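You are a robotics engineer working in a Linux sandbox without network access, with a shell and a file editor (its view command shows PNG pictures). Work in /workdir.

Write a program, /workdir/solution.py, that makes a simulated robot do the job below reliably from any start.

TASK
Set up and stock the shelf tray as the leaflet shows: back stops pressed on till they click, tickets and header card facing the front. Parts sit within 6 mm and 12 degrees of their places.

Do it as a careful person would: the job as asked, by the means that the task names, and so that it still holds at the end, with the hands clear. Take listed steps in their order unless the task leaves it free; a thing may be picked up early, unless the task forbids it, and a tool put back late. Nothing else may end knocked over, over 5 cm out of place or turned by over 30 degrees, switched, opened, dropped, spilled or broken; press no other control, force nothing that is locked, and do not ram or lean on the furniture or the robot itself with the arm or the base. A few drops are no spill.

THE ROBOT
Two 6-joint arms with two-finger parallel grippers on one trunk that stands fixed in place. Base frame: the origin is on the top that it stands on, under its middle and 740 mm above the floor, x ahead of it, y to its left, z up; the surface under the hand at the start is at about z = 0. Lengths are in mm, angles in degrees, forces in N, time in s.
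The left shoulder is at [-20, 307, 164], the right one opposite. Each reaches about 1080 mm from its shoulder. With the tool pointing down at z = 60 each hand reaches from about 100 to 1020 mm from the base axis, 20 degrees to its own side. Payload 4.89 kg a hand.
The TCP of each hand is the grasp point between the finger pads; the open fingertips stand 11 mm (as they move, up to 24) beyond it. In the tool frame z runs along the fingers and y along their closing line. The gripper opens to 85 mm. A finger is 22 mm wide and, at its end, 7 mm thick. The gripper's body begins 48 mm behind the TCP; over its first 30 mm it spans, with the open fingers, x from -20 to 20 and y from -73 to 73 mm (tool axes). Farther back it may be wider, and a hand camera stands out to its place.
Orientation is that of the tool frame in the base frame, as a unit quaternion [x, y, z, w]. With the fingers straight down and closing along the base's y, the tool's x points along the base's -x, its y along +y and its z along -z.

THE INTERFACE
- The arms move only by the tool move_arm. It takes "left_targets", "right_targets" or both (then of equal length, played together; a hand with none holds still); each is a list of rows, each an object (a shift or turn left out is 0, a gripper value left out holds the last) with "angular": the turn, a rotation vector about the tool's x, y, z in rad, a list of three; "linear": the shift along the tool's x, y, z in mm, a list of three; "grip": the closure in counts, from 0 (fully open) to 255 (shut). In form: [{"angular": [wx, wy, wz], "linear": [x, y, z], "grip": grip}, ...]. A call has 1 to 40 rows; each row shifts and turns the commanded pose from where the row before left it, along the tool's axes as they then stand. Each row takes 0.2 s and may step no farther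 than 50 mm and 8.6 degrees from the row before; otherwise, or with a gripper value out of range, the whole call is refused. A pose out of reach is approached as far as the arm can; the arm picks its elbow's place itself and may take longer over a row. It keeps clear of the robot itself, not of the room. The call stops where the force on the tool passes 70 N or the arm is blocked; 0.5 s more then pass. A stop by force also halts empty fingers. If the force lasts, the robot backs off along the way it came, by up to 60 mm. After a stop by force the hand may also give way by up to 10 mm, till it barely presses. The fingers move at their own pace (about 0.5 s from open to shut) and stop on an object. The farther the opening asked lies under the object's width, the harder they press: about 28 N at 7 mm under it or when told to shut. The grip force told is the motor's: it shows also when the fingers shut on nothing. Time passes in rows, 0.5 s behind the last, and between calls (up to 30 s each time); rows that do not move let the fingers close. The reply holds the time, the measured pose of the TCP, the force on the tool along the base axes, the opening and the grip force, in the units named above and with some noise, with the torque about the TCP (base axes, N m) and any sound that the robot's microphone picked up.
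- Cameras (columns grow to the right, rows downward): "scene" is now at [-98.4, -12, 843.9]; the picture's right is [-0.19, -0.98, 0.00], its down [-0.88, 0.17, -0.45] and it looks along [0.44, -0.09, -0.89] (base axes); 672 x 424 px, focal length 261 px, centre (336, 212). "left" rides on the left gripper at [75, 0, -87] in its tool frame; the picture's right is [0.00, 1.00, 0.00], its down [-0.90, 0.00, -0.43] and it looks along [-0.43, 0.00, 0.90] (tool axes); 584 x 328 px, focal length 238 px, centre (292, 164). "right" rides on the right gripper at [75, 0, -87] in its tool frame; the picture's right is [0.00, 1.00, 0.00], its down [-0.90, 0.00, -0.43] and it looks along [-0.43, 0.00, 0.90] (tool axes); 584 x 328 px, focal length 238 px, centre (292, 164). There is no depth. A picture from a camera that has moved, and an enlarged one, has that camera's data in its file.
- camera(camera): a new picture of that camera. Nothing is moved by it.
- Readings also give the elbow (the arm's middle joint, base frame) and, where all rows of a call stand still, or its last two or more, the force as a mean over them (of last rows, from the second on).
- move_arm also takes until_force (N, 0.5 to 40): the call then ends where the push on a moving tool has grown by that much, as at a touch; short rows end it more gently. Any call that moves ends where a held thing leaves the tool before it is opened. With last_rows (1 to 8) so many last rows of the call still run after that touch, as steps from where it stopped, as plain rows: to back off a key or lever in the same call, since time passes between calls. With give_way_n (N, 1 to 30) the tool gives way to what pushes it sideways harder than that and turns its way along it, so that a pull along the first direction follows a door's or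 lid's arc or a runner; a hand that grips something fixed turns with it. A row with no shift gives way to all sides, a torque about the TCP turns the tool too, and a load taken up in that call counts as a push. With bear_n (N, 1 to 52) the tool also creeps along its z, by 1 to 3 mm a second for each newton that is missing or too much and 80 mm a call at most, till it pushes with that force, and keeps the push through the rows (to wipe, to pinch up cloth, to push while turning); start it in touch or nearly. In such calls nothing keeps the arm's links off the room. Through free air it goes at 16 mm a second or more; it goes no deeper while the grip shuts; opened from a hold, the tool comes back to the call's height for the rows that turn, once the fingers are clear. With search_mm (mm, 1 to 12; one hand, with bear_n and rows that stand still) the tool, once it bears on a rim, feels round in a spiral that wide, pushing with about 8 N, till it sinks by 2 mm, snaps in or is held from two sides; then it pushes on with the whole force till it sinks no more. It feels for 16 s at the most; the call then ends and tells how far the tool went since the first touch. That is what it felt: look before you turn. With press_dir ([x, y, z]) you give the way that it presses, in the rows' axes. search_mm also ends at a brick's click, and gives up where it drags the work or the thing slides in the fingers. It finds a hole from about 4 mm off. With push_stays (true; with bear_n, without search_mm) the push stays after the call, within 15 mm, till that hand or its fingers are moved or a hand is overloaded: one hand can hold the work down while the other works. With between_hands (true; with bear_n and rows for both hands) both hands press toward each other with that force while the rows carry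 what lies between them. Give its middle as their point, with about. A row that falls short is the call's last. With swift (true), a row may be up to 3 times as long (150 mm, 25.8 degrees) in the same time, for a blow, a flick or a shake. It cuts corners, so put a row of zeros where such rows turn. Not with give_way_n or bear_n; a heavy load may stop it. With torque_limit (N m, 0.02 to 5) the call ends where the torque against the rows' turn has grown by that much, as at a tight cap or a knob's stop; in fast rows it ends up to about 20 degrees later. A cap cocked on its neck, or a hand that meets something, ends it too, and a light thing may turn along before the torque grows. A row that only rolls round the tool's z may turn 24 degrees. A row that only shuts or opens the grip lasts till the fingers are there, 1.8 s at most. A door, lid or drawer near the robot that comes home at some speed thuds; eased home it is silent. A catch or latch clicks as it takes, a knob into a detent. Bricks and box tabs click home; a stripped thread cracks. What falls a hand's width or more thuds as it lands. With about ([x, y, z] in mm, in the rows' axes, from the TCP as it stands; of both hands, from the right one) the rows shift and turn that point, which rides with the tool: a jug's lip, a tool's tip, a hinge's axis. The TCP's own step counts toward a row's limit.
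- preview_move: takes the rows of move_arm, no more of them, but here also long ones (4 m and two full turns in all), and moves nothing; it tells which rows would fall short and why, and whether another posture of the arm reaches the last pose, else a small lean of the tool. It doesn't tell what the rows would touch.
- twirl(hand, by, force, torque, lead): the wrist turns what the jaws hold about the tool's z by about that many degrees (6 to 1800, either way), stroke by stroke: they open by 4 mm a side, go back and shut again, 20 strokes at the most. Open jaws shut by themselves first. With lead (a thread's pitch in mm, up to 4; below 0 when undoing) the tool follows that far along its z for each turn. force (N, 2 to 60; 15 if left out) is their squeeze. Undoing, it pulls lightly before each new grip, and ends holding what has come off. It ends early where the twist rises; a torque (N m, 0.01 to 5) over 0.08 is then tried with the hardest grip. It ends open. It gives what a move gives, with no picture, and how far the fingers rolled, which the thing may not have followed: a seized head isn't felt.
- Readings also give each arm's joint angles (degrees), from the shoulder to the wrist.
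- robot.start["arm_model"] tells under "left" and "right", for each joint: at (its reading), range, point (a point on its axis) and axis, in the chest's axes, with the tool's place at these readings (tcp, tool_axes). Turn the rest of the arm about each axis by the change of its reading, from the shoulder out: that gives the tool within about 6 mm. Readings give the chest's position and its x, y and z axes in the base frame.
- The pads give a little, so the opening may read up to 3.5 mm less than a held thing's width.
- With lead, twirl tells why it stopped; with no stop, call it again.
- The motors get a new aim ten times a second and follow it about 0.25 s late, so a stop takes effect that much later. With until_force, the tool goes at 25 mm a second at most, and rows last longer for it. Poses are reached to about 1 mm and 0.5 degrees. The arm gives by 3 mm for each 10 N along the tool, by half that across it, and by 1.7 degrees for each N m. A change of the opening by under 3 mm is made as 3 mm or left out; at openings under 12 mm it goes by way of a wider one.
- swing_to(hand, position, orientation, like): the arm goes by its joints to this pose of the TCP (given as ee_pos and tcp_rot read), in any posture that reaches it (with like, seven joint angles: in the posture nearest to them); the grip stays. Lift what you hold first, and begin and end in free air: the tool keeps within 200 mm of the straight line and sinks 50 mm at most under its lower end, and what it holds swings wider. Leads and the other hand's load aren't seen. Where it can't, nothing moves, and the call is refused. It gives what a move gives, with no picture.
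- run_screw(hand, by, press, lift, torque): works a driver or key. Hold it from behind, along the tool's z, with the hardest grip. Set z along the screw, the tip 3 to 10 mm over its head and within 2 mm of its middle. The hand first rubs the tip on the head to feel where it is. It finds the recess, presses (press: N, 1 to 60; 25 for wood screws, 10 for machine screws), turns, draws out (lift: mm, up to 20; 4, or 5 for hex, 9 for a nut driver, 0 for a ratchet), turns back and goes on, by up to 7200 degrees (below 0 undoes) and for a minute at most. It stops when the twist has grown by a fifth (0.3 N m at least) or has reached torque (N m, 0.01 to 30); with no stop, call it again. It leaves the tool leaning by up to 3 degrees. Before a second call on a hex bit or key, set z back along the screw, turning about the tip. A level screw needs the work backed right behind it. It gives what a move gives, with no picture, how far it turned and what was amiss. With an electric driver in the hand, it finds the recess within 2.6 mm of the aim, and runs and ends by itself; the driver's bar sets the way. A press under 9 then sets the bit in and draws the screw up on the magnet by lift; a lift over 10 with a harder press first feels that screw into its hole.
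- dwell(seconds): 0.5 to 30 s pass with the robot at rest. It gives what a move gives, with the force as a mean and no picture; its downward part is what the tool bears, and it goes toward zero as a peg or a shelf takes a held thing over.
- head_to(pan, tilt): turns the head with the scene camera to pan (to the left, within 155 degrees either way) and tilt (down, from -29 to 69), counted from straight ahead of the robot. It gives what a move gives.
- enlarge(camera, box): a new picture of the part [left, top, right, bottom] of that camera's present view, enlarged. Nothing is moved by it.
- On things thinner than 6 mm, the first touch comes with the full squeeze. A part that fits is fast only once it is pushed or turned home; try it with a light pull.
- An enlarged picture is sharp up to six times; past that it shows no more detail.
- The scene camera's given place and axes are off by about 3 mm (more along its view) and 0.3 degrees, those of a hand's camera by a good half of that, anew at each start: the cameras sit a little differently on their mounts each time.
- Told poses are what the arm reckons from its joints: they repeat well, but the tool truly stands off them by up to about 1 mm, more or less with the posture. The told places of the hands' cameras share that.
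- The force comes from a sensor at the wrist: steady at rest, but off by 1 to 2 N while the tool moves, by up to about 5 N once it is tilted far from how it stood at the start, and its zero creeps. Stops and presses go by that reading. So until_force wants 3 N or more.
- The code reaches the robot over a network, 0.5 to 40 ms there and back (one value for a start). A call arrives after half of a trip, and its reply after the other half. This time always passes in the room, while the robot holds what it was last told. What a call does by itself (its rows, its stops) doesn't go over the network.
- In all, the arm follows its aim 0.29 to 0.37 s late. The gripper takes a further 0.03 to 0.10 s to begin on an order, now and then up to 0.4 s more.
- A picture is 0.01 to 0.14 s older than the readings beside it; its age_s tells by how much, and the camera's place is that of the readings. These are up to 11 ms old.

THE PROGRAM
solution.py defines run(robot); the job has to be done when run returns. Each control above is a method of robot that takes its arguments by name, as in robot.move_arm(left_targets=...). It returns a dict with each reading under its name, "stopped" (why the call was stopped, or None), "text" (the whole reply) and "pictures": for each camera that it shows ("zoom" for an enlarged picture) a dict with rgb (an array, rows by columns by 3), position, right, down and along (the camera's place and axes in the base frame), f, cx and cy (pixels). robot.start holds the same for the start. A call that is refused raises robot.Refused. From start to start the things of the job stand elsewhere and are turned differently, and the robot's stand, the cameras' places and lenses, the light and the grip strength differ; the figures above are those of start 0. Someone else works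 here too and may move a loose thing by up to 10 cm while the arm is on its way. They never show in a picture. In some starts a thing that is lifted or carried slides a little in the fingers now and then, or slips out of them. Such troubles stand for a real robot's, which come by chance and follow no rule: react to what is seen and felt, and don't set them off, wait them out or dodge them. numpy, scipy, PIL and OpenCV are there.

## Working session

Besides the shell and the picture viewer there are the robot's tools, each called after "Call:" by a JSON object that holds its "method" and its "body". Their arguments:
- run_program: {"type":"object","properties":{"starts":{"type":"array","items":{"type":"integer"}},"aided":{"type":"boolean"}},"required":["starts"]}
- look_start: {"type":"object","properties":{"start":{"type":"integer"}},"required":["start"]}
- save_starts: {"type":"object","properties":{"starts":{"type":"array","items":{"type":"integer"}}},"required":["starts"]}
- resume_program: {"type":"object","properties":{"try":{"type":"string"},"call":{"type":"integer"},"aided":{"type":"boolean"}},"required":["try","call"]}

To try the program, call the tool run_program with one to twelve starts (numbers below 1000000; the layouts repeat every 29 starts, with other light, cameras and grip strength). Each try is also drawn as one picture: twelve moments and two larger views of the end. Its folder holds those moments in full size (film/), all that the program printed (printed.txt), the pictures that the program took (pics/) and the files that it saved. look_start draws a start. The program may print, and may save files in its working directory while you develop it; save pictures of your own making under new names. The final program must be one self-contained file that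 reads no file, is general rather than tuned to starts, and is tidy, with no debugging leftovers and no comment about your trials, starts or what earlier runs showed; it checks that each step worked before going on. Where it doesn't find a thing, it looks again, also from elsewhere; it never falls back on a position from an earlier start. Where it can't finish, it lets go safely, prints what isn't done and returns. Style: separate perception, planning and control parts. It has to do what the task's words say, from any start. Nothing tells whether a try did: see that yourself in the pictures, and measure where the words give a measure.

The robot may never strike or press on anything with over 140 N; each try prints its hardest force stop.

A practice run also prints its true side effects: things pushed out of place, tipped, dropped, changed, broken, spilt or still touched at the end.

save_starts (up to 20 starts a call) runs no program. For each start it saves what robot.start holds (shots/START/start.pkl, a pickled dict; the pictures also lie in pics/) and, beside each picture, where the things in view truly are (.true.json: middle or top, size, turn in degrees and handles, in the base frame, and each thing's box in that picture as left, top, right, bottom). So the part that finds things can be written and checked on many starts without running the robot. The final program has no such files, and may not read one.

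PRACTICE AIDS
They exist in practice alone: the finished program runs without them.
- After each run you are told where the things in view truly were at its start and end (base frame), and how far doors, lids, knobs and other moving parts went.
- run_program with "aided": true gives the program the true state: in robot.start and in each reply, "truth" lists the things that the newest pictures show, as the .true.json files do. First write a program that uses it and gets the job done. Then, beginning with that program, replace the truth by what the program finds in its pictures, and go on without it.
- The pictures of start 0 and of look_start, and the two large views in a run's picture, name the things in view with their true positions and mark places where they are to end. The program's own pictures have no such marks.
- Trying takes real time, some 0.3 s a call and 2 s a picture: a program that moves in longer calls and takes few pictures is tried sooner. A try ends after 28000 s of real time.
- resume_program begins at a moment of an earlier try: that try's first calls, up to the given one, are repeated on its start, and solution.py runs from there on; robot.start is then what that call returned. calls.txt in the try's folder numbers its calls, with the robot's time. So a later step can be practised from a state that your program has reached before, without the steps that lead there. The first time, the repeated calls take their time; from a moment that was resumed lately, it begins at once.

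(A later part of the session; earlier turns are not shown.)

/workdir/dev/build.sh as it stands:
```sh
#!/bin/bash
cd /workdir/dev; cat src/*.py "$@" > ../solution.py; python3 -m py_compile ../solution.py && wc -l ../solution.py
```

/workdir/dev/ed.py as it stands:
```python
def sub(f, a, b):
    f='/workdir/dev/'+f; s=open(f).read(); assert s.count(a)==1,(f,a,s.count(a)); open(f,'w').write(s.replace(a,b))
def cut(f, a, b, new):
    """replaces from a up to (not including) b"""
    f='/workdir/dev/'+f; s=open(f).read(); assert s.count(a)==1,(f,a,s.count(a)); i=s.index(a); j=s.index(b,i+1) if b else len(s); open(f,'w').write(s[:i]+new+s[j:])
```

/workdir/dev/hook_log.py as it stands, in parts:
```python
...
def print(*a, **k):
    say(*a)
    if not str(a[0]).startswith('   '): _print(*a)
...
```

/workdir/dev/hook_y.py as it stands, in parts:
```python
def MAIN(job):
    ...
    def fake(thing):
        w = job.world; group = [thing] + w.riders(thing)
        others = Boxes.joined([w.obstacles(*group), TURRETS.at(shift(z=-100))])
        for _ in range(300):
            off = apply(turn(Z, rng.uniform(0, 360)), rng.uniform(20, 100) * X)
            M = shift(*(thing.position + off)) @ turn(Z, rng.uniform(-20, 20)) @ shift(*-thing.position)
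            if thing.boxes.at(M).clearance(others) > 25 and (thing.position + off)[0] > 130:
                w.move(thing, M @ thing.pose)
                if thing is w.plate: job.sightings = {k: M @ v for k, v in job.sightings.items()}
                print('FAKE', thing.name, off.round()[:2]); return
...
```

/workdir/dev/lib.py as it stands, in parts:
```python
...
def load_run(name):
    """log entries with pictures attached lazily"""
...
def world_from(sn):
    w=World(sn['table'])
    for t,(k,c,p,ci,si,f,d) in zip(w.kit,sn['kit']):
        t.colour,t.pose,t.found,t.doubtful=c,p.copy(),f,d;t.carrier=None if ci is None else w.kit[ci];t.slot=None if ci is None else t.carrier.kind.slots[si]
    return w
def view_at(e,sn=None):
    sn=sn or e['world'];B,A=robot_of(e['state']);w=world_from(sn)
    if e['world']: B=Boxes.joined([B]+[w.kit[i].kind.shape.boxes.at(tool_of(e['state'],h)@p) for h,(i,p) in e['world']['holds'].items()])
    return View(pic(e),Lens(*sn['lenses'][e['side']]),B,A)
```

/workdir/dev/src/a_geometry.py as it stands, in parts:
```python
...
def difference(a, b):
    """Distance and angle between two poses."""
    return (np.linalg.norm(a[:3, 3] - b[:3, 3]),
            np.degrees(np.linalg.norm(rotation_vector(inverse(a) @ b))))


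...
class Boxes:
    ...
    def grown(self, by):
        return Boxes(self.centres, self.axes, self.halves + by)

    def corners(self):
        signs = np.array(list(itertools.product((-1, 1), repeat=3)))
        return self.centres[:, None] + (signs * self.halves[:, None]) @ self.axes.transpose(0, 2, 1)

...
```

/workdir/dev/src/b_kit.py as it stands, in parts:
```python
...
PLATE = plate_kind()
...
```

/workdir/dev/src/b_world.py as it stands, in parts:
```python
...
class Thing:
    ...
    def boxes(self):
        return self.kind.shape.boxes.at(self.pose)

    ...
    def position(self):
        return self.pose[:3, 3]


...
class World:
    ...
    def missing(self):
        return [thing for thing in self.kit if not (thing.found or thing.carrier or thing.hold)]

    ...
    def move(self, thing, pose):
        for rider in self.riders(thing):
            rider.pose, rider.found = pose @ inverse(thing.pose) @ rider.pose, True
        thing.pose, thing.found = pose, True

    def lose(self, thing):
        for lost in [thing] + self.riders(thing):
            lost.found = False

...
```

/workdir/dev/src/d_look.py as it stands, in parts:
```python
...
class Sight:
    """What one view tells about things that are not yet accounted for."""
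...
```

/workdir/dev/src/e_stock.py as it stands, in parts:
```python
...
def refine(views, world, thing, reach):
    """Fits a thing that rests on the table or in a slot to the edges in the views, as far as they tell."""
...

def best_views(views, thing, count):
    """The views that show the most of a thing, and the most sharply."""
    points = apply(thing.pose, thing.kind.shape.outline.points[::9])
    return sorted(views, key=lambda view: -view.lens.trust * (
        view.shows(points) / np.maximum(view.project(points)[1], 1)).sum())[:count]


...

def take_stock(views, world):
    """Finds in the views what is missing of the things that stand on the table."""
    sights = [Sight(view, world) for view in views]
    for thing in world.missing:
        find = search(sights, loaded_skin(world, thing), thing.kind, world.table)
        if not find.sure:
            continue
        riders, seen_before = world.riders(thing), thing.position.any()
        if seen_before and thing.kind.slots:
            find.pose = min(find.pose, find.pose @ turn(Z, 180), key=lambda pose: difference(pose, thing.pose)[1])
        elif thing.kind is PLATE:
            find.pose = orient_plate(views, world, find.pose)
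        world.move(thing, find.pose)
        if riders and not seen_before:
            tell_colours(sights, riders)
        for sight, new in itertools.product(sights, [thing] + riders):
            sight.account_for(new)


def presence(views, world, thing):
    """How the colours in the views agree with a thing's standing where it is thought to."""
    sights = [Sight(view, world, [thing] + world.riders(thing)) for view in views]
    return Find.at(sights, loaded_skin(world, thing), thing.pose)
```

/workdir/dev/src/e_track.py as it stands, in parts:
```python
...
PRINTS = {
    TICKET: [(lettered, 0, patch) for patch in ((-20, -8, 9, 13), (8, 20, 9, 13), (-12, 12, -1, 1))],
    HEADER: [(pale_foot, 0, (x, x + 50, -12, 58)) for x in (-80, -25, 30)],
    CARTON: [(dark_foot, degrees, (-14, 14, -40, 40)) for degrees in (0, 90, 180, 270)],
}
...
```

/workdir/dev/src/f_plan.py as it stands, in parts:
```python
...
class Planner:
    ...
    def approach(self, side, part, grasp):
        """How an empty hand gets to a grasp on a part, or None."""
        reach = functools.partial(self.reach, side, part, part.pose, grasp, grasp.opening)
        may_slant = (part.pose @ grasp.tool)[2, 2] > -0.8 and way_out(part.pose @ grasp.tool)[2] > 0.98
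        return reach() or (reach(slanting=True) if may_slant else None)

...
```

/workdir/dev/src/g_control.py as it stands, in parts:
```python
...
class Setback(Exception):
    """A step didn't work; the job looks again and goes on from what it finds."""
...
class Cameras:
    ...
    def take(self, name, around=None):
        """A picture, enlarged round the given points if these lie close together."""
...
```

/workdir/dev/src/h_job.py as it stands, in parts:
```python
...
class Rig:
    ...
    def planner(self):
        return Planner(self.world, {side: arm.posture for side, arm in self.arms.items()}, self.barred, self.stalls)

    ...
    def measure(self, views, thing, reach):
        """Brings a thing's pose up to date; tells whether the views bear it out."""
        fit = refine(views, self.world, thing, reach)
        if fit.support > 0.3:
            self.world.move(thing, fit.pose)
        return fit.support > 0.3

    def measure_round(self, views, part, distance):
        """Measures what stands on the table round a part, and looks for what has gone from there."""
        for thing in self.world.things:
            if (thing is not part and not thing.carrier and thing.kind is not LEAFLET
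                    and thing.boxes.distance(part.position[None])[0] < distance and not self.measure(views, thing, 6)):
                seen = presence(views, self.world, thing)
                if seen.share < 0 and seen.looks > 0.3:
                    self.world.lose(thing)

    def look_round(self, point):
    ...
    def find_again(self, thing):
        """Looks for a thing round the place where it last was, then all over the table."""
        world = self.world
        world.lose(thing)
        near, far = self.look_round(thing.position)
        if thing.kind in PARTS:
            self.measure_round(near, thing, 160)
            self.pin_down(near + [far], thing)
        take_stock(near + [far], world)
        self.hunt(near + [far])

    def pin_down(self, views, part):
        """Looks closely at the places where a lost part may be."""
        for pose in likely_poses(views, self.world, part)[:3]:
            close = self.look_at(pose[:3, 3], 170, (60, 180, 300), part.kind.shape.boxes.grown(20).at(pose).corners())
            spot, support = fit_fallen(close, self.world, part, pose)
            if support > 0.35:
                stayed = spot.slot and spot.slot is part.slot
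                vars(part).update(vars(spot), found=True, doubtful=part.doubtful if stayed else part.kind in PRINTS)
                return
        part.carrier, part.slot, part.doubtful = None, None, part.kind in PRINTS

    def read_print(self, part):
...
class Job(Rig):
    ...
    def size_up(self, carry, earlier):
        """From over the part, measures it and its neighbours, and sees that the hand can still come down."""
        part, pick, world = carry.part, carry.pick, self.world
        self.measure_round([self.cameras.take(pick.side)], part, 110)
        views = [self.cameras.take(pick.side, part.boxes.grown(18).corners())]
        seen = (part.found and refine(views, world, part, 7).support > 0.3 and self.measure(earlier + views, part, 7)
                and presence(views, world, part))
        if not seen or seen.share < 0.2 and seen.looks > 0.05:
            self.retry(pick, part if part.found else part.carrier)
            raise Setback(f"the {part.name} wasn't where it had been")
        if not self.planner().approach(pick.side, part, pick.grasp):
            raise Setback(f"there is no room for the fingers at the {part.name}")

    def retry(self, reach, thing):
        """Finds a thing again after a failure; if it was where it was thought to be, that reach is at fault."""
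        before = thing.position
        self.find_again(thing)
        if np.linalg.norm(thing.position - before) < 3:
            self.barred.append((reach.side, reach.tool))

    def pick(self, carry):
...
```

```bash
cd /workdir/dev; grep -n "class Find" -A95 src/d_look.py
```

```text
308:class Find:
309-    pose: np.ndarray
310-    share: float            # how well the colours agree, from -1 to 1
311-    looks: float            # about how many clear views show it
312-
313-    @classmethod
314-    def at(cls, sights, skin, pose):
315-        (total,), (seen,) = weigh(sights, skin, pose[None])
316-        return cls(pose, total / (seen + 1e-6), 4 * seen / skin.area)
317-
318-    @property
319-    def sure(self):
320-        return self.share > 0.35 and self.looks > 0.12
321-
322-
323-def polish(sights, skin, pose, size, turns=(0, 0, 0)):
324-    """The likeliest pose on the table near the given one, which is also tried turned on the spot."""
325-    starts = np.array([shift(*pose[:3, 3]) @ turn(Z, degrees) @ frame(pose[:3, :3]) for degrees in turns])
326-    best = climb(functools.partial(merit, sights, skin), starts, on_table(max(6, size / 20), 8), keep=len(turns))
327-    return Find.at(sights, skin, best[0])
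328-
329-
330-def search(sights, skin, kind, spans, rests=None):
331-    """The likeliest pose of a thing that rests on the table within these spans."""
332-    size, starts, rough = kind.shape.size.max(), [], skin.thinned()
333-    colours, points, _ = max(skin.groups, key=lambda group: np.linalg.norm(group[2], axis=1).sum())
334-    for rest in rests or kind.rests:
335-        heights = apply(rest, points)[:, 2]
336-        x, y, z = apply(rest, points[heights <= np.median(heights) + 4]).mean(0)
337-        turns = range(0, 180 if rest[2, 2] > 0.9 and kind is not LEAFLET else 360, 15)
338-        for spot in hot_spots(sights, colours, spans, z, size):
339-            poses = np.array([shift(*spot) @ turn(Z, degrees) @ shift(*(size / 8 * np.array(step) - (x, y))) @ rest
340-                              for degrees in turns for step in ((0, 0), (1, 0), (-1, 0), (0, 1), (0, -1))])
341-            scores = merit(sights, rough, poses)
342-            starts += [(scores[i], poses[i]) for i in np.argsort(-scores)[:2]]
343-    starts = np.array([pose for _, pose in sorted(starts, key=lambda start: -start[0])[:30]])
344-    best = climb(functools.partial(merit, sights, skin), starts, on_table(max(10, size / 12), 12))[0]
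345-    return polish(sights, skin, best, size, (0, 0, 0, 90, 180, 180, 180, 270))
```

```bash
cd /workdir/runs; cat > /tmp/st.py <<'E'
import glob,re,numpy as np,collections
S=collections.defaultdict(list)
for f in sorted(glob.glob('0[34]*/trace.txt')):
    for l in open(f):
        m=re.match(r'   fit (\w+<\w+(?:<\w+)?)\S* plate \[.*sup ([\d.]+) (\d+)',l)
        if m: S[m.group(1)].append((float(m.group(2)),int(m.group(3))))
for k,v in S.items(): v.sort();print(k,len(v),v[len(v)//2],v[:7])
E
python3 /tmp/st.py; cd 052_start180;  grep -E "plate \[" trace.txt | tail -4 | cut -c1-170; cd ../052_start171; awk '/FAKE plate/{f=1} f' trace.txt | grep -E 'plate \[|search' | head -8 | cut -c1-170; grep -n "support" /workdir/dev/src/*.py | grep -E '[<>] 0\.' | cut -c1-170
```

```text
measure<take_aim<put 306 (0.74, 1104) [(0.58, 585), (0.59, 575), (0.59, 578), (0.59, 580), (0.59, 592), (0.61, 517), (0.61, 539)]
measure<measure_round<size_up 235 (0.75, 32) [(0.0, 0), (0.58, 469), (0.58, 1029), (0.59, 503), (0.61, 457), (0.61, 897), (0.62, 465)]
measure<inspect 654 (0.75, 2002) [(0.0, 0), (0.0, 0), (0.0, 0), (0.0, 0), (0.0, 0), (0.0, 0), (0.0, 0)]
registered<inspect 1294 (0.76, 890) [(0.62, 671), (0.62, 939), (0.62, 962), (0.63, 664), (0.63, 953), (0.64, 670), (0.64, 888)]
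measure<measure_round<find_again 17 (0.72, 1797) [(0.6, 2362), (0.61, 2269), (0.63, 2087), (0.65, 2089), (0.65, 2117), (0.66, 2086), (0.66, 2089)]
take_aim<put<carry_out 1026 (0.75, 538) [(0.54, 575), (0.54, 579), (0.55, 549), (0.56, 465), (0.56, 507), (0.56, 552), (0.56, 579)]
size_up<pick<draw_tray_clear 2 (0.66, 1053) [(0.65, 1081), (0.66, 1053)]
measure<size_up<pick 2 (0.62, 2110) [(0.56, 2131), (0.62, 2110)]
FAKE plate [-34. -10.]
   fit take_aim<put<carry_out<step plate [265.8  42.1   0. ] 61.34 moved [ 4.7 -2. ] -0.1 sup 0.43 203 [0.44 0.4  0.39]
   fit take_aim<put<carry_out<step plate [262.5  39.8   0. ] 61.19 moved [ 1.1 -0.2] -0.3 sup 0.27 363 [0.39 0.43 0.33]
   fit measure<measure_round<find_again<read_print<prepare<step plate [268.   46.6   0. ] 59.38 moved [4.9 0.2] -2.0 sup 0.33 1831 [0.19 0.18 0.13]
FAKE plate [-54. -56.]
   fit take_aim<put<carry_out<step plate [168.1 145.9   0. ] 162.7 moved [ 0.4 -2.5] -2.2 sup 0.19 1112 [0.27 0.26 0.19]
   search plate [222. 202.   0.] 148 0.91/3.94
   fit take_aim<put<carry_out<step plate [221.5 200.4   0. ] 146.98 moved [-0.7  1.3] -0.9 sup 0.69 1109 [0.13 0.12 0.09]
   fit take_aim<put<carry_out<step plate [168.1 142.    0. ] 165.23 moved [-0.7  1.3] 0.3 sup 0.22 961 [0.23 0.25 0.17]
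   fit take_aim<put<carry_out<step plate [222.  200.6   0. ] 146.93 moved [-0.3 -0.5] -0.0 sup 0.66 948 [0.15 0.12 0.09]
   fit take_aim<put<carry_out<step plate [168.6 143.3   0. ] 165.25 moved [-0.7 -0. ] 0.4 sup 0.22 931 [0.23 0.25 0.16]
   fit take_aim<put<carry_out<step plate [222.1 200.3   0. ] 147.09 moved [-0.3  0.2] 0.2 sup 0.68 883 [0.15 0.13 0.09]
/workdir/dev/src/e_fit.py:146:            if fit.support > 0.3:
/workdir/dev/src/e_track.py:51:    return [view for view, fit in zip(views, fits) if fit.support > 0.3]
/workdir/dev/src/e_track.py:78:    fits = [fit for fit in fits if fit.support > 0.35]
/workdir/dev/src/h_job.py:122:        if fit.support > 0.3:
/workdir/dev/src/h_job.py:124:        return fit.support > 0.3
/workdir/dev/src/h_job.py:156:            if support > 0.35:
/workdir/dev/src/h_job.py:201:        seen = (part.found and refine(views, world, part, 7).support > 0.3 and self.measure(earlier + views, part, 7)
/workdir/dev/src/h_job.py:312:        if fit.support < 0.3:
/workdir/dev/src/h_job.py:431:            if fit.count > 40 and fit.support < 0.26:
```

```bash
cd /workdir/dev; python3 - <<'E'
from ed import *
sub('src/e_stock.py','''def best_views(views, thing, count):''','''def borne_out(fit, thing):
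    """Whether a fit is to be believed. The plate has so many parallel edges that a wrong pose meets some of them."""
    return fit.support > (0.48 if thing.kind is PLATE else 0.3)


def best_views(views, thing, count):''')
sub('src/e_stock.py','''def take_stock(views, world):
    """Finds in the views what is missing of the things that stand on the table."""
    sights = [Sight(view, world) for view in views]
    for thing in world.missing:
''','''def take_stock(views, world, things=None):
    """Finds in the views these things that stand on the table, or else all that are missing."""
    sights = [Sight(view, world) for view in views]
    for thing in things or world.missing:
''')
sub('src/e_track.py','''zip(views, fits) if fit.support > 0.3]''','''zip(views, fits) if borne_out(fit, world.plate)]''')
sub('src/h_job.py','''        if fit.support > 0.3:
            self.world.move(thing, fit.pose)
        return fit.support > 0.3
''','''        if borne_out(fit, thing):
            self.world.move(thing, fit.pose)
        return borne_out(fit, thing)
''')
sub('src/h_job.py','''        """Measures what stands on the table round a part, and looks for what has gone from there."""
        for thing in self.world.things:
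''','''        """Measures what stands on the table round a part; tells which of these things have gone from their places."""
        gone = []
        for thing in self.world.things:
''')
sub('src/h_job.py','''                if seen.share < 0 and seen.looks > 0.3:
                    self.world.lose(thing)
''','''                if seen.share < 0.7 and seen.looks > 0.3:
                    self.world.lose(thing)
                    gone.append(thing)
        return gone
''')
sub('src/h_job.py','''            self.measure_round(near, thing, 160)
            self.pin_down(near + [far], thing)
''','''            gone = self.measure_round(near, thing, 160)
            if gone:
                take_stock(near + [far], world, gone)
            self.pin_down(near + [far], thing)
''')
sub('src/h_job.py','''        part.carrier, part.slot, part.doubtful = None, None, part.kind in PRINTS
''','''        part.carrier, part.slot, part.found, part.doubtful = None, None, False, part.kind in PRINTS
''')
cut('src/h_job.py','''        self.measure_round([self.cameras.take(pick.side)], part, 110)''','''        if not self.planner().approach(pick.side, part, pick.grasp):''','''        gone = self.measure_round([self.cameras.take(pick.side)], part, 110)
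        if not gone:
            views = [self.cameras.take(pick.side, part.boxes.grown(18).corners())]
            seen = (borne_out(refine(views, world, part, 7), part) and self.measure(earlier + views, part, 7)
                    and presence(views, world, part))
            gone = [part] if not seen or seen.share < 0.2 and seen.looks > 0.05 else []
        if gone:
            self.retry(pick, gone[0])
            raise Setback(f"the {gone[0].name} wasn't where it had been")
''')
sub('src/h_job.py','''        if fit.support < 0.3:
            self.retry(carry.put, carrier)''','''        if not borne_out(fit, carrier):
            self.retry(carry.put, carrier)''')
E
cd ../runs; cat > /tmp/st.py <<'E'
import glob,re
P=[]
for f in sorted(glob.glob('0[2-5]*/trace.txt')):
    if f.startswith('052'): continue
    L=open(f).read().split('\n')
    for i,l in enumerate(L):
        m=re.match(r'   presence measure_round<(\w+)\S* (.*?) (-?[\d.]+)/([\d.]+)',l)
        if m and float(m.group(4))>0.25 and float(m.group(3))<0.85: P.append((m.group(3),m.group(4),m.group(2),m.group(1),f[:12]))
print(sorted(P))
E
python3 /tmp/st.py; cd 052_start180; awk '/FAKE divider/{f=1} /FAKE plate/{f=0} f' trace.txt | grep -E 'FAKE|Setback|search|presence measure|fallen' | cut -c1-150 | head -40
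```

```text
[('-0.02', '2.94', 'header card holder', 'find_again', '021_start1/t'), ('0.74', '2.80', 'header card holder', 'find_again', '028_start15/'), ('0.76', '0.33', 'header card holder', 'size_up', '037_start162'), ('0.77', '0.59', 'header card holder', 'size_up', '037_start159'), ('0.82', '0.49', 'header card holder', 'size_up', '030_start59/'), ('0.84', '0.38', 'divider holder', 'size_up', '037_start170')]
FAKE divider holder [36. 16.]
   presence measure_round<size_up<pick<carry_out<step divider holder 0.29/0.75
   presence measure_round<find_again<retry<size_up<pick<carry_out<step divider holder 0.19/2.64
   search divider [175. 329.   2.] 104 0.02/2.25
   fallen divider 3 [236.5 266.7  35.4] up [ 0.   -0.02  1.  ] head 8 None sup 0.52
Setback: the divider wasn't where it had been.
   presence measure_round<size_up<pick<carry_out<step divider holder 0.60/0.68
   presence measure_round<size_up<pick<carry_out<step divider holder 0.25/0.75
   presence measure_round<find_again<retry<size_up<pick<carry_out<step divider holder 0.20/2.75
   search divider [174. 339.   2.] -169 0.16/1.52
   fallen divider 3 [193.6 365.7  36.1] up [-0.    0.09 -1.  ] head 8 None sup 0.33
   search divider [204. 343.   2.] -172 0.37/1.05
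Setback: the divider wasn't where it had been.
   presence measure_round<size_up<pick<carry_out<step divider holder -0.04/0.76
   search divider holder [229. 317.   0.] 8 0.90/2.63
Setback: the divider wasn't where it had been.
   presence measure_round<size_up<pick<carry_out<step divider -1.00/0.37
   search divider [379.  50.   2.] -106 0.99/0.02
   fallen divider 3 [232.2 300.2  35.5] up [-0. -0.  1.] head -172 divider holder sup 0.51
FAKE fence holder [-44. -31.]
   presence measure_round<size_up<pick<carry_out<step fence holder -0.42/0.71
   search fence holder [497.  17.   0.] 80 0.90/3.19
Setback: the fence wasn't where it had been.
FAKE purple carton [ 54. -69.]
   search carton [ 86. -63.  44.] 47 0.97/1.92
   fallen purple carton 3 [ 85.9 -64.5  44. ] up [-0. -0.  1.] head -135 None sup 0.48
Setback: the purple carton wasn't where it had been.
FAKE ticket holder [-15. -47.]
   presence measure_round<size_up<pick<carry_out<step ticket holder -0.12/1.05
   search ticket holder [ 282. -275.    0.] 88 0.94/3.56
Setback: the green ticket wasn't where it had been.
```

```bash
cd /workdir/dev; python3 mkresume.py 052_start180 556 "print('done',job.do_step(PLATE.slots[-1:]))"; ./build.sh hook_log.py hook_x.py
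```

```text
2738 ../solution.py
```

Call:
{"method": "resume_program", "body": {"try": "052_start180", "call": 552}}

```text
start 180: the program ran to its end; ended at 1624 s after 58 calls; force stops 0; side effects: none; picture: runs/053_start180/film.png
truly, at the start (base frame, mm): shelf tray plate middle [295.0, 49.0, 18.0], turned 73.0 degrees; lane divider middle [237.0, 266.0, 36.0], turned 8.0 degrees; lane divider middle [232.0, 300.0, 36.0], turned 8.0 degrees; lane divider middle [228.0, 334.0, 36.0], turned 8.0 degrees; lane divider middle [223.0, 367.0, 36.0], turned 8.0 degrees; front fence middle [496.0, 19.0, 26.0], turned -100.0 degrees; header card middle [404.0, -289.0, 73.0], turned -98.0 degrees; mini liner carton middle [86.0, -65.0, 44.0], turned -134.0 degrees; purple price ticket middle [278.0, -352.0, 24.0], turned -92.0 degrees; cotton swab carton middle [579.0, -286.0, 44.0], turned 130.0 degrees; green price ticket middle [284.0, -202.0, 24.0], turned -92.0 degrees; fabric plaster carton middle [197.0, -285.0, 44.0], turned -144.0 degrees; red price ticket middle [281.0, -277.0, 24.0], turned -92.0 degrees; back stop middle [367.0, 322.0, 36.0], turned -127.0 degrees; back stop middle [344.0, 450.0, 36.0], turned -72.0 degrees; back stop middle [502.0, 447.0, 8.0], turned 102.0 degrees
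truly, at the end (base frame, mm): shelf tray plate middle [295.0, 49.0, 18.0], turned 73.0 degrees; lane divider middle [255.0, -54.0, 40.0], turned -17.0 degrees; lane divider middle [298.0, 87.0, 40.0], turned -17.0 degrees; lane divider middle [276.0, 16.0, 40.0], turned -18.0 degrees; lane divider middle [320.0, 158.0, 40.0], turned -18.0 degrees; front fence middle [355.0, 31.0, 30.0], turned -107.0 degrees; header card middle [216.0, 74.0, 77.0], turned 73.0 degrees; mini liner carton middle [304.0, -31.0, 56.0], turned -107.0 degrees; purple price ticket middle [355.0, -47.0, 28.0], turned 73.0 degrees; cotton swab carton middle [327.0, 39.0, 56.0], turned 72.0 degrees; green price ticket middle [377.0, 23.0, 28.0], turned 73.0 degrees; fabric plaster carton middle [349.0, 110.0, 56.0], turned -107.0 degrees; red price ticket middle [400.0, 94.0, 28.0], turned 73.0 degrees; back stop middle [295.0, 49.0, 48.0], turned -107.0 degrees; back stop middle [273.0, -22.0, 48.0], turned -107.0 degrees; back stop middle [317.0, 120.0, 48.0], turned 73.0 degrees
Setback: the plate wasn't where it had been.
done True
```

```bash
cd /workdir/dev; sed -i 's/rng.uniform(20, 100)/rng.uniform(8, 70)/' hook_y.py; ./build.sh hook_log.py hook_y.py
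```

```text
2750 ../solution.py
```

Call:
{"method": "run_program", "body": {"starts": [175,184,190], "aided": true}}

```text
start 175: the program ran to its end; ended at 1367 s after 484 calls; force stops 0; side effects: none; picture: runs/054_start175/film.png
truly, at the start (base frame, mm): shelf tray plate middle [304.0, -9.0, 18.0], turned 176.0 degrees; lane divider middle [235.0, 187.0, 36.0], turned 17.0 degrees; lane divider middle [225.0, 219.0, 36.0], turned 17.0 degrees; lane divider middle [215.0, 251.0, 36.0], turned 17.0 degrees; lane divider middle [205.0, 284.0, 36.0], turned 17.0 degrees; front fence middle [503.0, -3.0, 26.0], turned -88.0 degrees; header card middle [603.0, -267.0, 73.0], turned -57.0 degrees; purple price ticket middle [225.0, -304.0, 24.0], turned -58.0 degrees; cotton swab carton middle [451.0, -197.0, 44.0], turned 142.0 degrees; green price ticket middle [145.0, -177.0, 24.0], turned -58.0 degrees; fabric plaster carton middle [357.0, -216.0, 44.0], turned -172.0 degrees; red price ticket middle [185.0, -241.0, 24.0], turned -58.0 degrees; back stop middle [294.0, 416.0, 8.0], turned -46.0 degrees; back stop middle [382.0, 315.0, 8.0], turned -177.0 degrees; back stop middle [497.0, 328.0, 8.0], turned 146.0 degrees; shelf tray leaflet middle [673.0, 88.0, 133.0], turned -86.0 degrees
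truly, at the end (base frame, mm): shelf tray plate middle [304.0, -9.0, 18.0], turned 176.0 degrees; lane divider middle [192.0, -8.0, 40.0], turned -94.0 degrees; lane divider middle [266.0, -14.0, 40.0], turned -94.0 degrees; lane divider middle [414.0, -24.0, 40.0], turned -94.0 degrees; lane divider middle [340.0, -19.0, 40.0], turned 86.0 degrees; front fence middle [308.0, 53.0, 30.0], turned -4.0 degrees; header card middle [297.0, -92.0, 77.0], turned 176.0 degrees; mini liner carton middle [381.0, 20.0, 56.0], turned -4.0 degrees; cotton swab carton middle [306.0, 23.0, 56.0], turned 176.0 degrees; green price ticket middle [310.0, 77.0, 28.0], turned 176.0 degrees; fabric plaster carton middle [233.0, 30.0, 56.0], turned 176.0 degrees; red price ticket middle [236.0, 82.0, 28.0], turned 176.0 degrees; back stop middle [378.0, -14.0, 48.0], turned -4.0 degrees; back stop middle [304.0, -9.0, 48.0], turned 176.0 degrees; back stop middle [230.0, -4.0, 48.0], turned 176.0 degrees; fence holder middle [503.0, -3.0, 10.0], turned -88.0 degrees
FAKE back stop [-2. 55.]
Setback: the back stop wasn't where it had been.
FAKE divider holder [-2. 20.]
Setback: the divider holder wasn't where it had been.
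FAKE fence holder [  8. -20.]
Setback: the fence holder wasn't where it had been.
FAKE plate [-54.  21.]
Setback: the plate wasn't where it had been.
FAKE ticket holder [ 49. -18.]
Setback: the ticket holder wasn't where it had been.
FAKE header card holder [-67.  -2.]
Setback: the header card holder wasn't where it had been.
The tray is set up and stocked.

start 184: the program ran to its end; ended at 1515 s after 492 calls; force stops 0; side effects: none; picture: runs/054_start184/film.png
truly, at the start (base frame, mm): shelf tray plate middle [240.0, 16.0, 18.0], turned -3.0 degrees; lane divider middle [178.0, 183.0, 36.0], turned 21.0 degrees; lane divider middle [166.0, 215.0, 36.0], turned 21.0 degrees; lane divider middle [154.0, 247.0, 36.0], turned 21.0 degrees; lane divider middle [141.0, 278.0, 36.0], turned 21.0 degrees; front fence middle [434.0, -10.0, 26.0], turned -88.0 degrees; header card middle [435.0, -275.0, 73.0], turned -79.0 degrees; mini liner carton middle [28.0, -113.0, 44.0], turned -98.0 degrees; cotton swab carton middle [-3.0, -235.0, 44.0], turned -178.0 degrees; green price ticket middle [240.0, -193.0, 24.0], turned -102.0 degrees; fabric plaster carton middle [318.0, -264.0, 44.0], turned 23.0 degrees; red price ticket middle [224.0, -266.0, 24.0], turned -102.0 degrees; back stop middle [219.0, 386.0, 8.0], turned -179.0 degrees; back stop middle [391.0, 271.0, 8.0], turned 175.0 degrees; back stop middle [417.0, 365.0, 8.0], turned 169.0 degrees; shelf tray leaflet middle [613.0, -30.0, 133.0], turned -86.0 degrees
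truly, at the end (base frame, mm): shelf tray plate middle [240.0, 16.0, 18.0], turned -3.0 degrees; lane divider middle [204.0, 26.0, 40.0], turned -93.0 degrees; lane divider middle [129.0, 29.0, 40.0], turned -93.0 degrees; lane divider middle [277.0, 23.0, 40.0], turned -93.0 degrees; lane divider middle [352.0, 18.0, 40.0], turned -93.0 degrees; front fence middle [237.0, -47.0, 30.0], turned -3.0 degrees; header card middle [245.0, 99.0, 77.0], turned -3.0 degrees; mini liner carton middle [163.0, -13.0, 56.0], turned -3.0 degrees; purple price ticket middle [162.0, -66.0, 28.0], turned -3.0 degrees; cotton swab carton middle [238.0, -18.0, 56.0], turned 177.0 degrees; green price ticket middle [236.0, -70.0, 28.0], turned -4.0 degrees; fabric plaster carton middle [312.0, -21.0, 56.0], turned -3.0 degrees; back stop middle [240.0, 16.0, 48.0], turned 177.0 degrees; back stop middle [166.0, 20.0, 48.0], turned 177.0 degrees; back stop middle [314.0, 12.0, 48.0], turned 177.0 degrees; divider holder middle [160.0, 231.0, 10.0], turned 21.0 degrees
FAKE back stop [ 5. 67.]
Setback: the back stop wasn't where it had been.
Setback: the back stop wasn't where it had been.
FAKE divider holder [49. -7.]
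Setback: the divider holder wasn't where it had been.
FAKE fence holder [14.  2.]
Setback: the fence wasn't where it had been.
FAKE plate [  5. -15.]
Setback: the plate wasn't where it had been.
FAKE header card holder [-43. -46.]
Setback: the header card holder wasn't where it had been.
The tray is set up and stocked.

start 190: the program ran to its end; ended at 2703 s after 1132 calls; force stops 0; side effects: none; picture: runs/054_start190/film.png
truly, at the start (base frame, mm): shelf tray plate middle [328.0, 0.0, 18.0], turned -90.0 degrees; lane divider middle [331.0, 202.0, 36.0], turned 1.0 degrees; lane divider middle [331.0, 236.0, 36.0], turned 1.0 degrees; lane divider middle [330.0, 270.0, 36.0], turned 1.0 degrees; lane divider middle [330.0, 304.0, 36.0], turned 1.0 degrees; front fence middle [477.0, -6.0, 26.0], turned -94.0 degrees; header card middle [588.0, -272.0, 73.0], turned -83.0 degrees; mini liner carton middle [125.0, -112.0, 44.0], turned -112.0 degrees; cotton swab carton middle [445.0, -369.0, 44.0], turned -15.0 degrees; green price ticket middle [257.0, -249.0, 24.0], turned -92.0 degrees; fabric plaster carton middle [383.0, -218.0, 44.0], turned 101.0 degrees; red price ticket middle [254.0, -324.0, 24.0], turned -92.0 degrees; back stop middle [191.0, 320.0, 36.0], turned -80.0 degrees; back stop middle [372.0, 407.0, 36.0], turned -47.0 degrees; shelf tray leaflet middle [631.0, 173.0, 133.0], turned -87.0 degrees; card holder middle [588.0, -272.0, 20.0], turned -83.0 degrees
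truly, at the end (base frame, mm): shelf tray plate middle [327.0, 0.0, 18.0], turned -90.0 degrees; lane divider middle [335.0, -110.0, 40.0], turned 0.0 degrees; lane divider middle [335.0, -37.0, 40.0], turned 0.0 degrees; lane divider middle [336.0, 37.0, 40.0], turned 0.0 degrees; lane divider middle [335.0, 111.0, 40.0], turned 0.0 degrees; front fence middle [265.0, 0.0, 30.0], turned -90.0 degrees; header card middle [497.0, -672.0, 2.0], turned -168.0 degrees; mini liner carton middle [294.0, 75.0, 56.0], turned -90.0 degrees; purple price ticket middle [242.0, 74.0, 28.0], turned -90.0 degrees; cotton swab carton middle [294.0, 0.0, 56.0], turned 90.0 degrees; green price ticket middle [241.0, 0.0, 28.0], turned -90.0 degrees; fabric plaster carton middle [296.0, -73.0, 56.0], turned 90.0 degrees; red price ticket middle [242.0, -74.0, 28.0], turned -90.0 degrees; back stop middle [328.0, -74.0, 48.0], turned 90.0 degrees; back stop middle [327.0, 0.0, 48.0], turned -90.0 degrees; back stop middle [327.0, 74.0, 48.0], turned -90.0 degrees
FAKE back stop [-1. 20.]
Setback: the back stop wasn't where it had been.
FAKE divider holder [-2. 24.]
Setback: the divider holder wasn't where it had been.
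FAKE fence holder [9. 5.]
Setback: the fence holder wasn't where it had been.
FAKE red carton [-16.   6.]
Setback: the red carton wasn't where it had been.
FAKE ticket holder [34.  2.]
Setback: the ticket holder wasn't where it had been.
Setback: there is no room for the fingers at the purple ticket.
FAKE plate [-10.   8.]
Setback: the header card didn't go into its place.
Setback: the header card didn't go into its place.
Setback: the header card didn't go into its place.
Setback: the header card didn't go into its place.
Setback: the header card didn't go into its place.
Setback: the header card slipped out of the fingers.
Not in place: header card
```

```bash
cd /workdir/runs/054_start190; awk '/FAKE plate/{f=1} f' trace.txt | grep -E 'FAKE|Setback|plate \[|CARRY|SLIDE|fallen|search' | cut -c1-165 | head -40; awk '/FAKE plate/{f=1} f' trace.txt | grep -E '^   short' | head -30 | awk '{printf "%s ",$2}'; echo; awk '/slipped out/{f=1} f' trace.txt | grep -E 'slide|scoop|fallen' | grep -v look_from | cut -c1-150 | tail -20
```

```text
FAKE plate [-10.   8.]
== CARRY (after #451) header card right right cost 1.5 from [ 589. -272.   73.] to [401.   13.5  77. ] -86 plate grasp [ 0.  0. 61.] [ 0.  0. -1.] 4.0
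   fit take_aim<put<carry_out<step plate [319.2   6.9   0. ] -86.87 moved [1.1 1.9] -0.6 sup 0.50 403 [0.29 0.34 0.27]
   fit take_aim<put<carry_out<step plate [318.5   7.1   0. ] -86.47 moved [0.9 1.3] -0.2 sup 0.50 402 [0.29 0.34 0.25]
Setback: the header card didn't go into its place.
== CARRY (after #536) header card right right cost 2.5 from [401.  13. 161.] to [ 587.8 -271.7   73. ] -83 header card holder grasp [ 0.  0. 61.] [ 0.  0. -1.] 4.0
== CARRY (after #544) header card right right cost 1.5 from [ 588. -271.   73.] to [401.4  13.1  77. ] -86 plate grasp [ 0.  0. 61.] [ 0.  0. -1.] 4.0
   fit take_aim<put<carry_out<step plate [319.1   5.5   0. ] -86.85 moved [2.3 1.4] -0.5 sup 0.51 356 [0.3  0.36 0.26]
   fit take_aim<put<carry_out<step plate [318.5   6.9   0. ] -86.42 moved [1.1 1.2] -0.2 sup 0.49 373 [0.29 0.36 0.25]
Setback: the header card didn't go into its place.
== CARRY (after #629) header card right right cost 2.4 from [401.  13. 161.] to [ 587.3 -271.8   73. ] -84 header card holder grasp [ 0.  0. 61.] [ 0.  0. -1.] 4.0
== CARRY (after #637) header card right right cost 1.5 from [ 588. -272.   73.] to [401.4  13.1  77. ] -86 plate grasp [ 0.  0. 61.] [ 0.  0. -1.] 4.0
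   fit take_aim<put<carry_out<step plate [315.7   5.5   0. ] -86.99 moved [ 2. -2.] -0.7 sup 0.50 370 [0.29 0.36 0.26]
   fit take_aim<put<carry_out<step plate [315.9   5.8   0. ] -86.82 moved [ 2.1 -1.5] -0.6 sup 0.49 371 [0.28 0.36 0.25]
Setback: the header card didn't go into its place.
== CARRY (after #722) header card right right cost 2.4 from [401.  14. 161.] to [ 587.4 -272.1   73. ] -84 header card holder grasp [ 0.  0. 61.] [ 0.  0. -1.] 4.0
== CARRY (after #736) header card right right cost 1.5 from [ 588. -272.   73.] to [400.7  12.6  77. ] -86 plate grasp [ 0.  0. 61.] [ 0.  0. -1.] 4.0
   fit take_aim<put<carry_out<step plate [318.9   6.4   0. ] -86.37 moved [1. 2.] 0.0 sup 0.51 409 [0.29 0.34 0.25]
   fit take_aim<put<carry_out<step plate [318.8   6.7   0. ] -86.36 moved [1.4 1.5] -0.1 sup 0.51 409 [0.28 0.33 0.23]
Setback: the header card didn't go into its place.
== CARRY (after #821) header card right right cost 2.4 from [400.  14. 162.] to [ 586.3 -271.9   73. ] -84 header card holder grasp [ 0.  0. 61.] [ 0.  0. -1.] 4.0
== CARRY (after #829) header card right right cost 1.5 from [ 587. -272.   73.] to [401.5  13.   77. ] -86 plate grasp [ 0.  0. 61.] [ 0.  0. -1.] 4.0
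   fit take_aim<put<carry_out<step plate [316.8   6.2   0. ] -86.84 moved [ 1.3 -0.9] -0.6 sup 0.50 368 [0.29 0.37 0.27]
   fit take_aim<put<carry_out<step plate [316.8   7.    0. ] -86.65 moved [ 1.  -0.5] -0.4 sup 0.49 371 [0.29 0.36 0.26]
Setback: the header card didn't go into its place.
== CARRY (after #914) header card right right cost 2.4 from [401.  13. 161.] to [ 586.3 -272.1   73. ] -85 header card holder grasp [ 0.  0. 61.] [ 0.  0. -1.] 4.0
== CARRY (after #922) header card right right cost 1.5 from [ 585. -272.   73.] to [400.9  13.   77. ] -86 plate grasp [ 0.  0. 61.] [ 0.  0. -1.] 4.0
Setback: the header card slipped out of the fingers.
   fit measure<measure_round<find_again<prepare<step plate [324.4   1.1   0. ] -89.09 moved [7.  6.9] -2.7 sup 0.55 2036 [0.14 0.16 0.11]
   search header card [ 476. -202.    2.] -99 0.97/4.82
   fallen header card 3 [ 476.1 -199.2   14.2] up [ 0.99 -0.15  0.  ] head -99 None sup 0.61
   search header card [ 480. -648.    2.] 40 1.00/4.78
   fallen header card 3 [ 481.2 -647.9    2. ] up [ 0.65 -0.76 -0.  ] head 40 None sup 0.52
   search header card [ 491. -668.    2.] 20 1.00/4.99
   fallen header card 3 [ 492.4 -668.5    2. ] up [ 0.35 -0.94 -0.  ] head 20 None sup 0.51
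   search header card [ 492. -668.    2.] 19 1.00/4.98
   fallen header card 3 [ 493.5 -669.9    2. ] up [ 0.34 -0.94 -0.  ] head 20 None sup 0.53
   search header card [ 495. -671.    2.] -166 1.00/4.98
   fallen header card 3 [ 496.3 -671.4    2. ] up [ 0.26 -0.97 -0.  ] head 15 None sup 0.51
   search header card [ 496. -671.    2.] 12 1.00/4.98
24.1 -0.2 24.1 24.3 24.2 24.3 24.2 24.1 24.1 24.1 24.2 -0.1 23.8 24.0 24.2 24.4 24.1 24.1 24.3 23.8 23.9 23.8 23.8 24.0 24.0 -0.0 29.1 4.9 24.2 24.5 
   fit measure<slide<work_free<step header card [ 493.8 -669.6    2. ] 19.61 moved [ 0.1 -0. ] 0.0 sup 0.55 192 [0.31 0.27 0.23]
#1054 t2499 r feel<slide<work_free<step [494.1, -669.9, 37.2] F[0.7, 0.3, 0.6] T[-0.04, 0.07, 0.01] g64.4/0.1  
#1055 t2502 r feel<slide<work_free<step [494.3, -670.0, 21.7] F[1.0, 0.2, 1.1] T[-0.01, 0.13, 0.01] g64.4/0.1 TOUCH11 
#1056 t2504 r slide<work_free<step [495.0, -673.9, 21.8] F[0.2, 0.2, 8.8] T[0.0, 0.13, 0.15] g64.4/2.1  
#1057 t2506 r slide<work_free<step [494.6, -673.4, 79.3] F[0.8, 0.1, -0.1] T[-0.01, 0.1, -0.03] g63.6/0.0  
   fallen header card 3 [ 496.3 -671.4    2. ] up [ 0.26 -0.97 -0.  ] head 15 None sup 0.51
#1083 t2581 r travel<slide<work_free<step [496.1, -672.0, 112.6] F[0.5, 0.4, 0.4] T[-0.04, 0.04, -0.01] g64.4/0.0  
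   fit measure<slide<work_free<step header card [ 496.4 -671.4    2. ] 14.66 moved [ 0. -0.] 0.0 sup 0.53 193 [0.32 0.27 0.24]
#1085 t2585 r feel<slide<work_free<step [496.9, -671.5, 37.9] F[1.2, 0.3, 0.2] T[-0.04, 0.14, 0.0] g64.4/0.1  
#1086 t2588 r feel<slide<work_free<step [496.7, -671.6, 21.9] F[0.8, 0.2, 0.5] T[-0.03, 0.06, 0.0] g64.4/0.4 TOUCH11 
#1087 t2590 r slide<work_free<step [495.2, -674.2, 21.9] F[1.4, 1.1, 8.1] T[0.0, 0.06, 0.12] g64.4/2.5  
#1088 t2592 r slide<work_free<step [495.0, -674.2, 79.3] F[0.7, 0.2, 0.2] T[-0.03, 0.08, -0.03] g63.6/0.1  
   fallen header card 3 [ 496.6 -671.5    2. ] up [ 0.21 -0.98 -0.  ] head 12 None sup 0.47
#1114 t2665 r travel<slide<work_free<step [496.7, -672.1, 111.4] F[0.5, -0.1, 0.6] T[0.0, 0.06, -0.01] g64.4/0.1  
   fit measure<slide<work_free<step header card [ 496.6 -671.7    2. ] 12.29 moved [-0.1  0. ] 0.0 sup 0.54 192 [0.31 0.28 0.24]
#1116 t2669 r feel<slide<work_free<step [496.8, -671.9, 35.8] F[0.9, -0.1, 0.7] T[0.04, 0.1, 0.0] g64.4/0.0  
#1117 t2672 r feel<slide<work_free<step [496.8, -672.1, 21.6] F[0.8, 0.5, 1.8] T[-0.06, 0.07, 0.01] g64.4/0.5 TOUCH11 
#1118 t2675 r slide<work_free<step [495.7, -674.5, 21.6] F[0.1, 1.3, 9.2] T[0.02, 0.07, 0.01] g64.8/2.2  
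#1119 t2676 r slide<work_free<step [494.9, -673.9, 79.0] F[0.3, -0.1, 0.1] T[0.02, 0.01, -0.02] g63.9/0.0  
   fallen header card 3 [ 496.4 -671.4    2. ] up [ 0.21 -0.98 -0.  ] head 12 None sup 0.51
```

```bash
cd /workdir/dev; cat > t20.py <<'E'
from lib import *
for name in sys.argv[1:]:
    R=load_run(name);out=[]
    for e in R['pics']:
        if e['tag'].startswith('take<take_aim') or 'take_aim' in e['tag'].split('<')[:2]:
            w=world_from(e['world']);v=view_at(e)
            if np.linalg.norm(np.array(e['state'][e['side']+'_ee_pos'])[:2]-w.plate.position[:2])>170: continue
            t=time.time();a=refine([v],w,w.plate,5);b=refine([v],w,w.plate,18)
            out.append(f"{a.support:.2f}/{b.support:.2f}/{difference(a.pose,b.pose)[0]:.0f}")
    print(name,' '.join(out),f'{time.time()-t:.2f}s')
E
timeout 300 python3 t20.py 054_start190 052_start180 037_start162 037_start159 037_start166 036_start158 2>&1 | cut -c1-420
```

```text
054_start190 0.80/0.80/0 0.68/0.68/0 0.81/0.81/0 0.83/0.83/0 0.86/0.86/0 0.85/0.84/0 0.84/0.84/0 0.71/0.69/1 0.78/0.78/1 0.68/0.68/0 0.71/0.71/0 0.63/0.63/0 0.75/0.75/0 0.74/0.74/0 0.50/0.60/6 0.51/0.61/5 0.50/0.57/20 0.51/0.62/6 0.50/0.56/19 0.13s
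052_start180 0.71/0.72/0 0.68/0.68/0 0.68/0.68/0 0.74/0.73/0 0.75/0.75/0 0.75/0.75/0 0.70/0.70/0 0.72/0.72/0 0.70/0.69/1 0.71/0.69/0 0.69/0.69/0 0.71/0.69/0 0.76/0.76/0 0.69/0.66/1 0.69/0.69/0 0.43/0.45/21 0.10s
037_start162 0.78/0.77/0 0.65/0.65/0 0.68/0.68/0 0.73/0.72/0 0.74/0.73/0 0.73/0.73/0 0.73/0.73/0 0.62/0.62/0 0.61/0.61/0 0.64/0.64/0 0.67/0.67/0 0.62/0.62/0 0.61/0.61/0 0.75/0.75/0 0.73/0.73/0 0.11s
037_start159 0.61/0.61/0 0.63/0.63/0 0.74/0.74/0 0.62/0.62/0 0.63/0.62/0 0.65/0.65/0 0.65/0.64/0 0.79/0.78/0 0.67/0.67/0 0.63/0.63/0 0.79/0.79/0 0.67/0.67/0 0.54/0.55/0 0.69/0.69/0 0.69/0.71/0 0.10s
037_start166 0.65/0.66/0 0.67/0.67/0 0.68/0.68/0 0.64/0.65/0 0.68/0.66/0 0.68/0.68/0 0.66/0.65/0 0.70/0.70/0 0.68/0.68/0 0.67/0.66/0 0.77/0.77/0 0.72/0.72/0 0.56/0.54/0 0.58/0.58/0 0.67/0.66/1 0.11s
036_start158 0.74/0.74/0 0.76/0.76/0 0.73/0.73/0 0.75/0.75/0 0.73/0.73/0 0.73/0.73/0 0.72/0.72/0 0.79/0.79/0 0.72/0.71/1 0.75/0.75/0 0.73/0.71/0 0.62/0.62/0 0.68/0.68/0 0.68/0.67/0 0.74/0.74/0 0.11s
```

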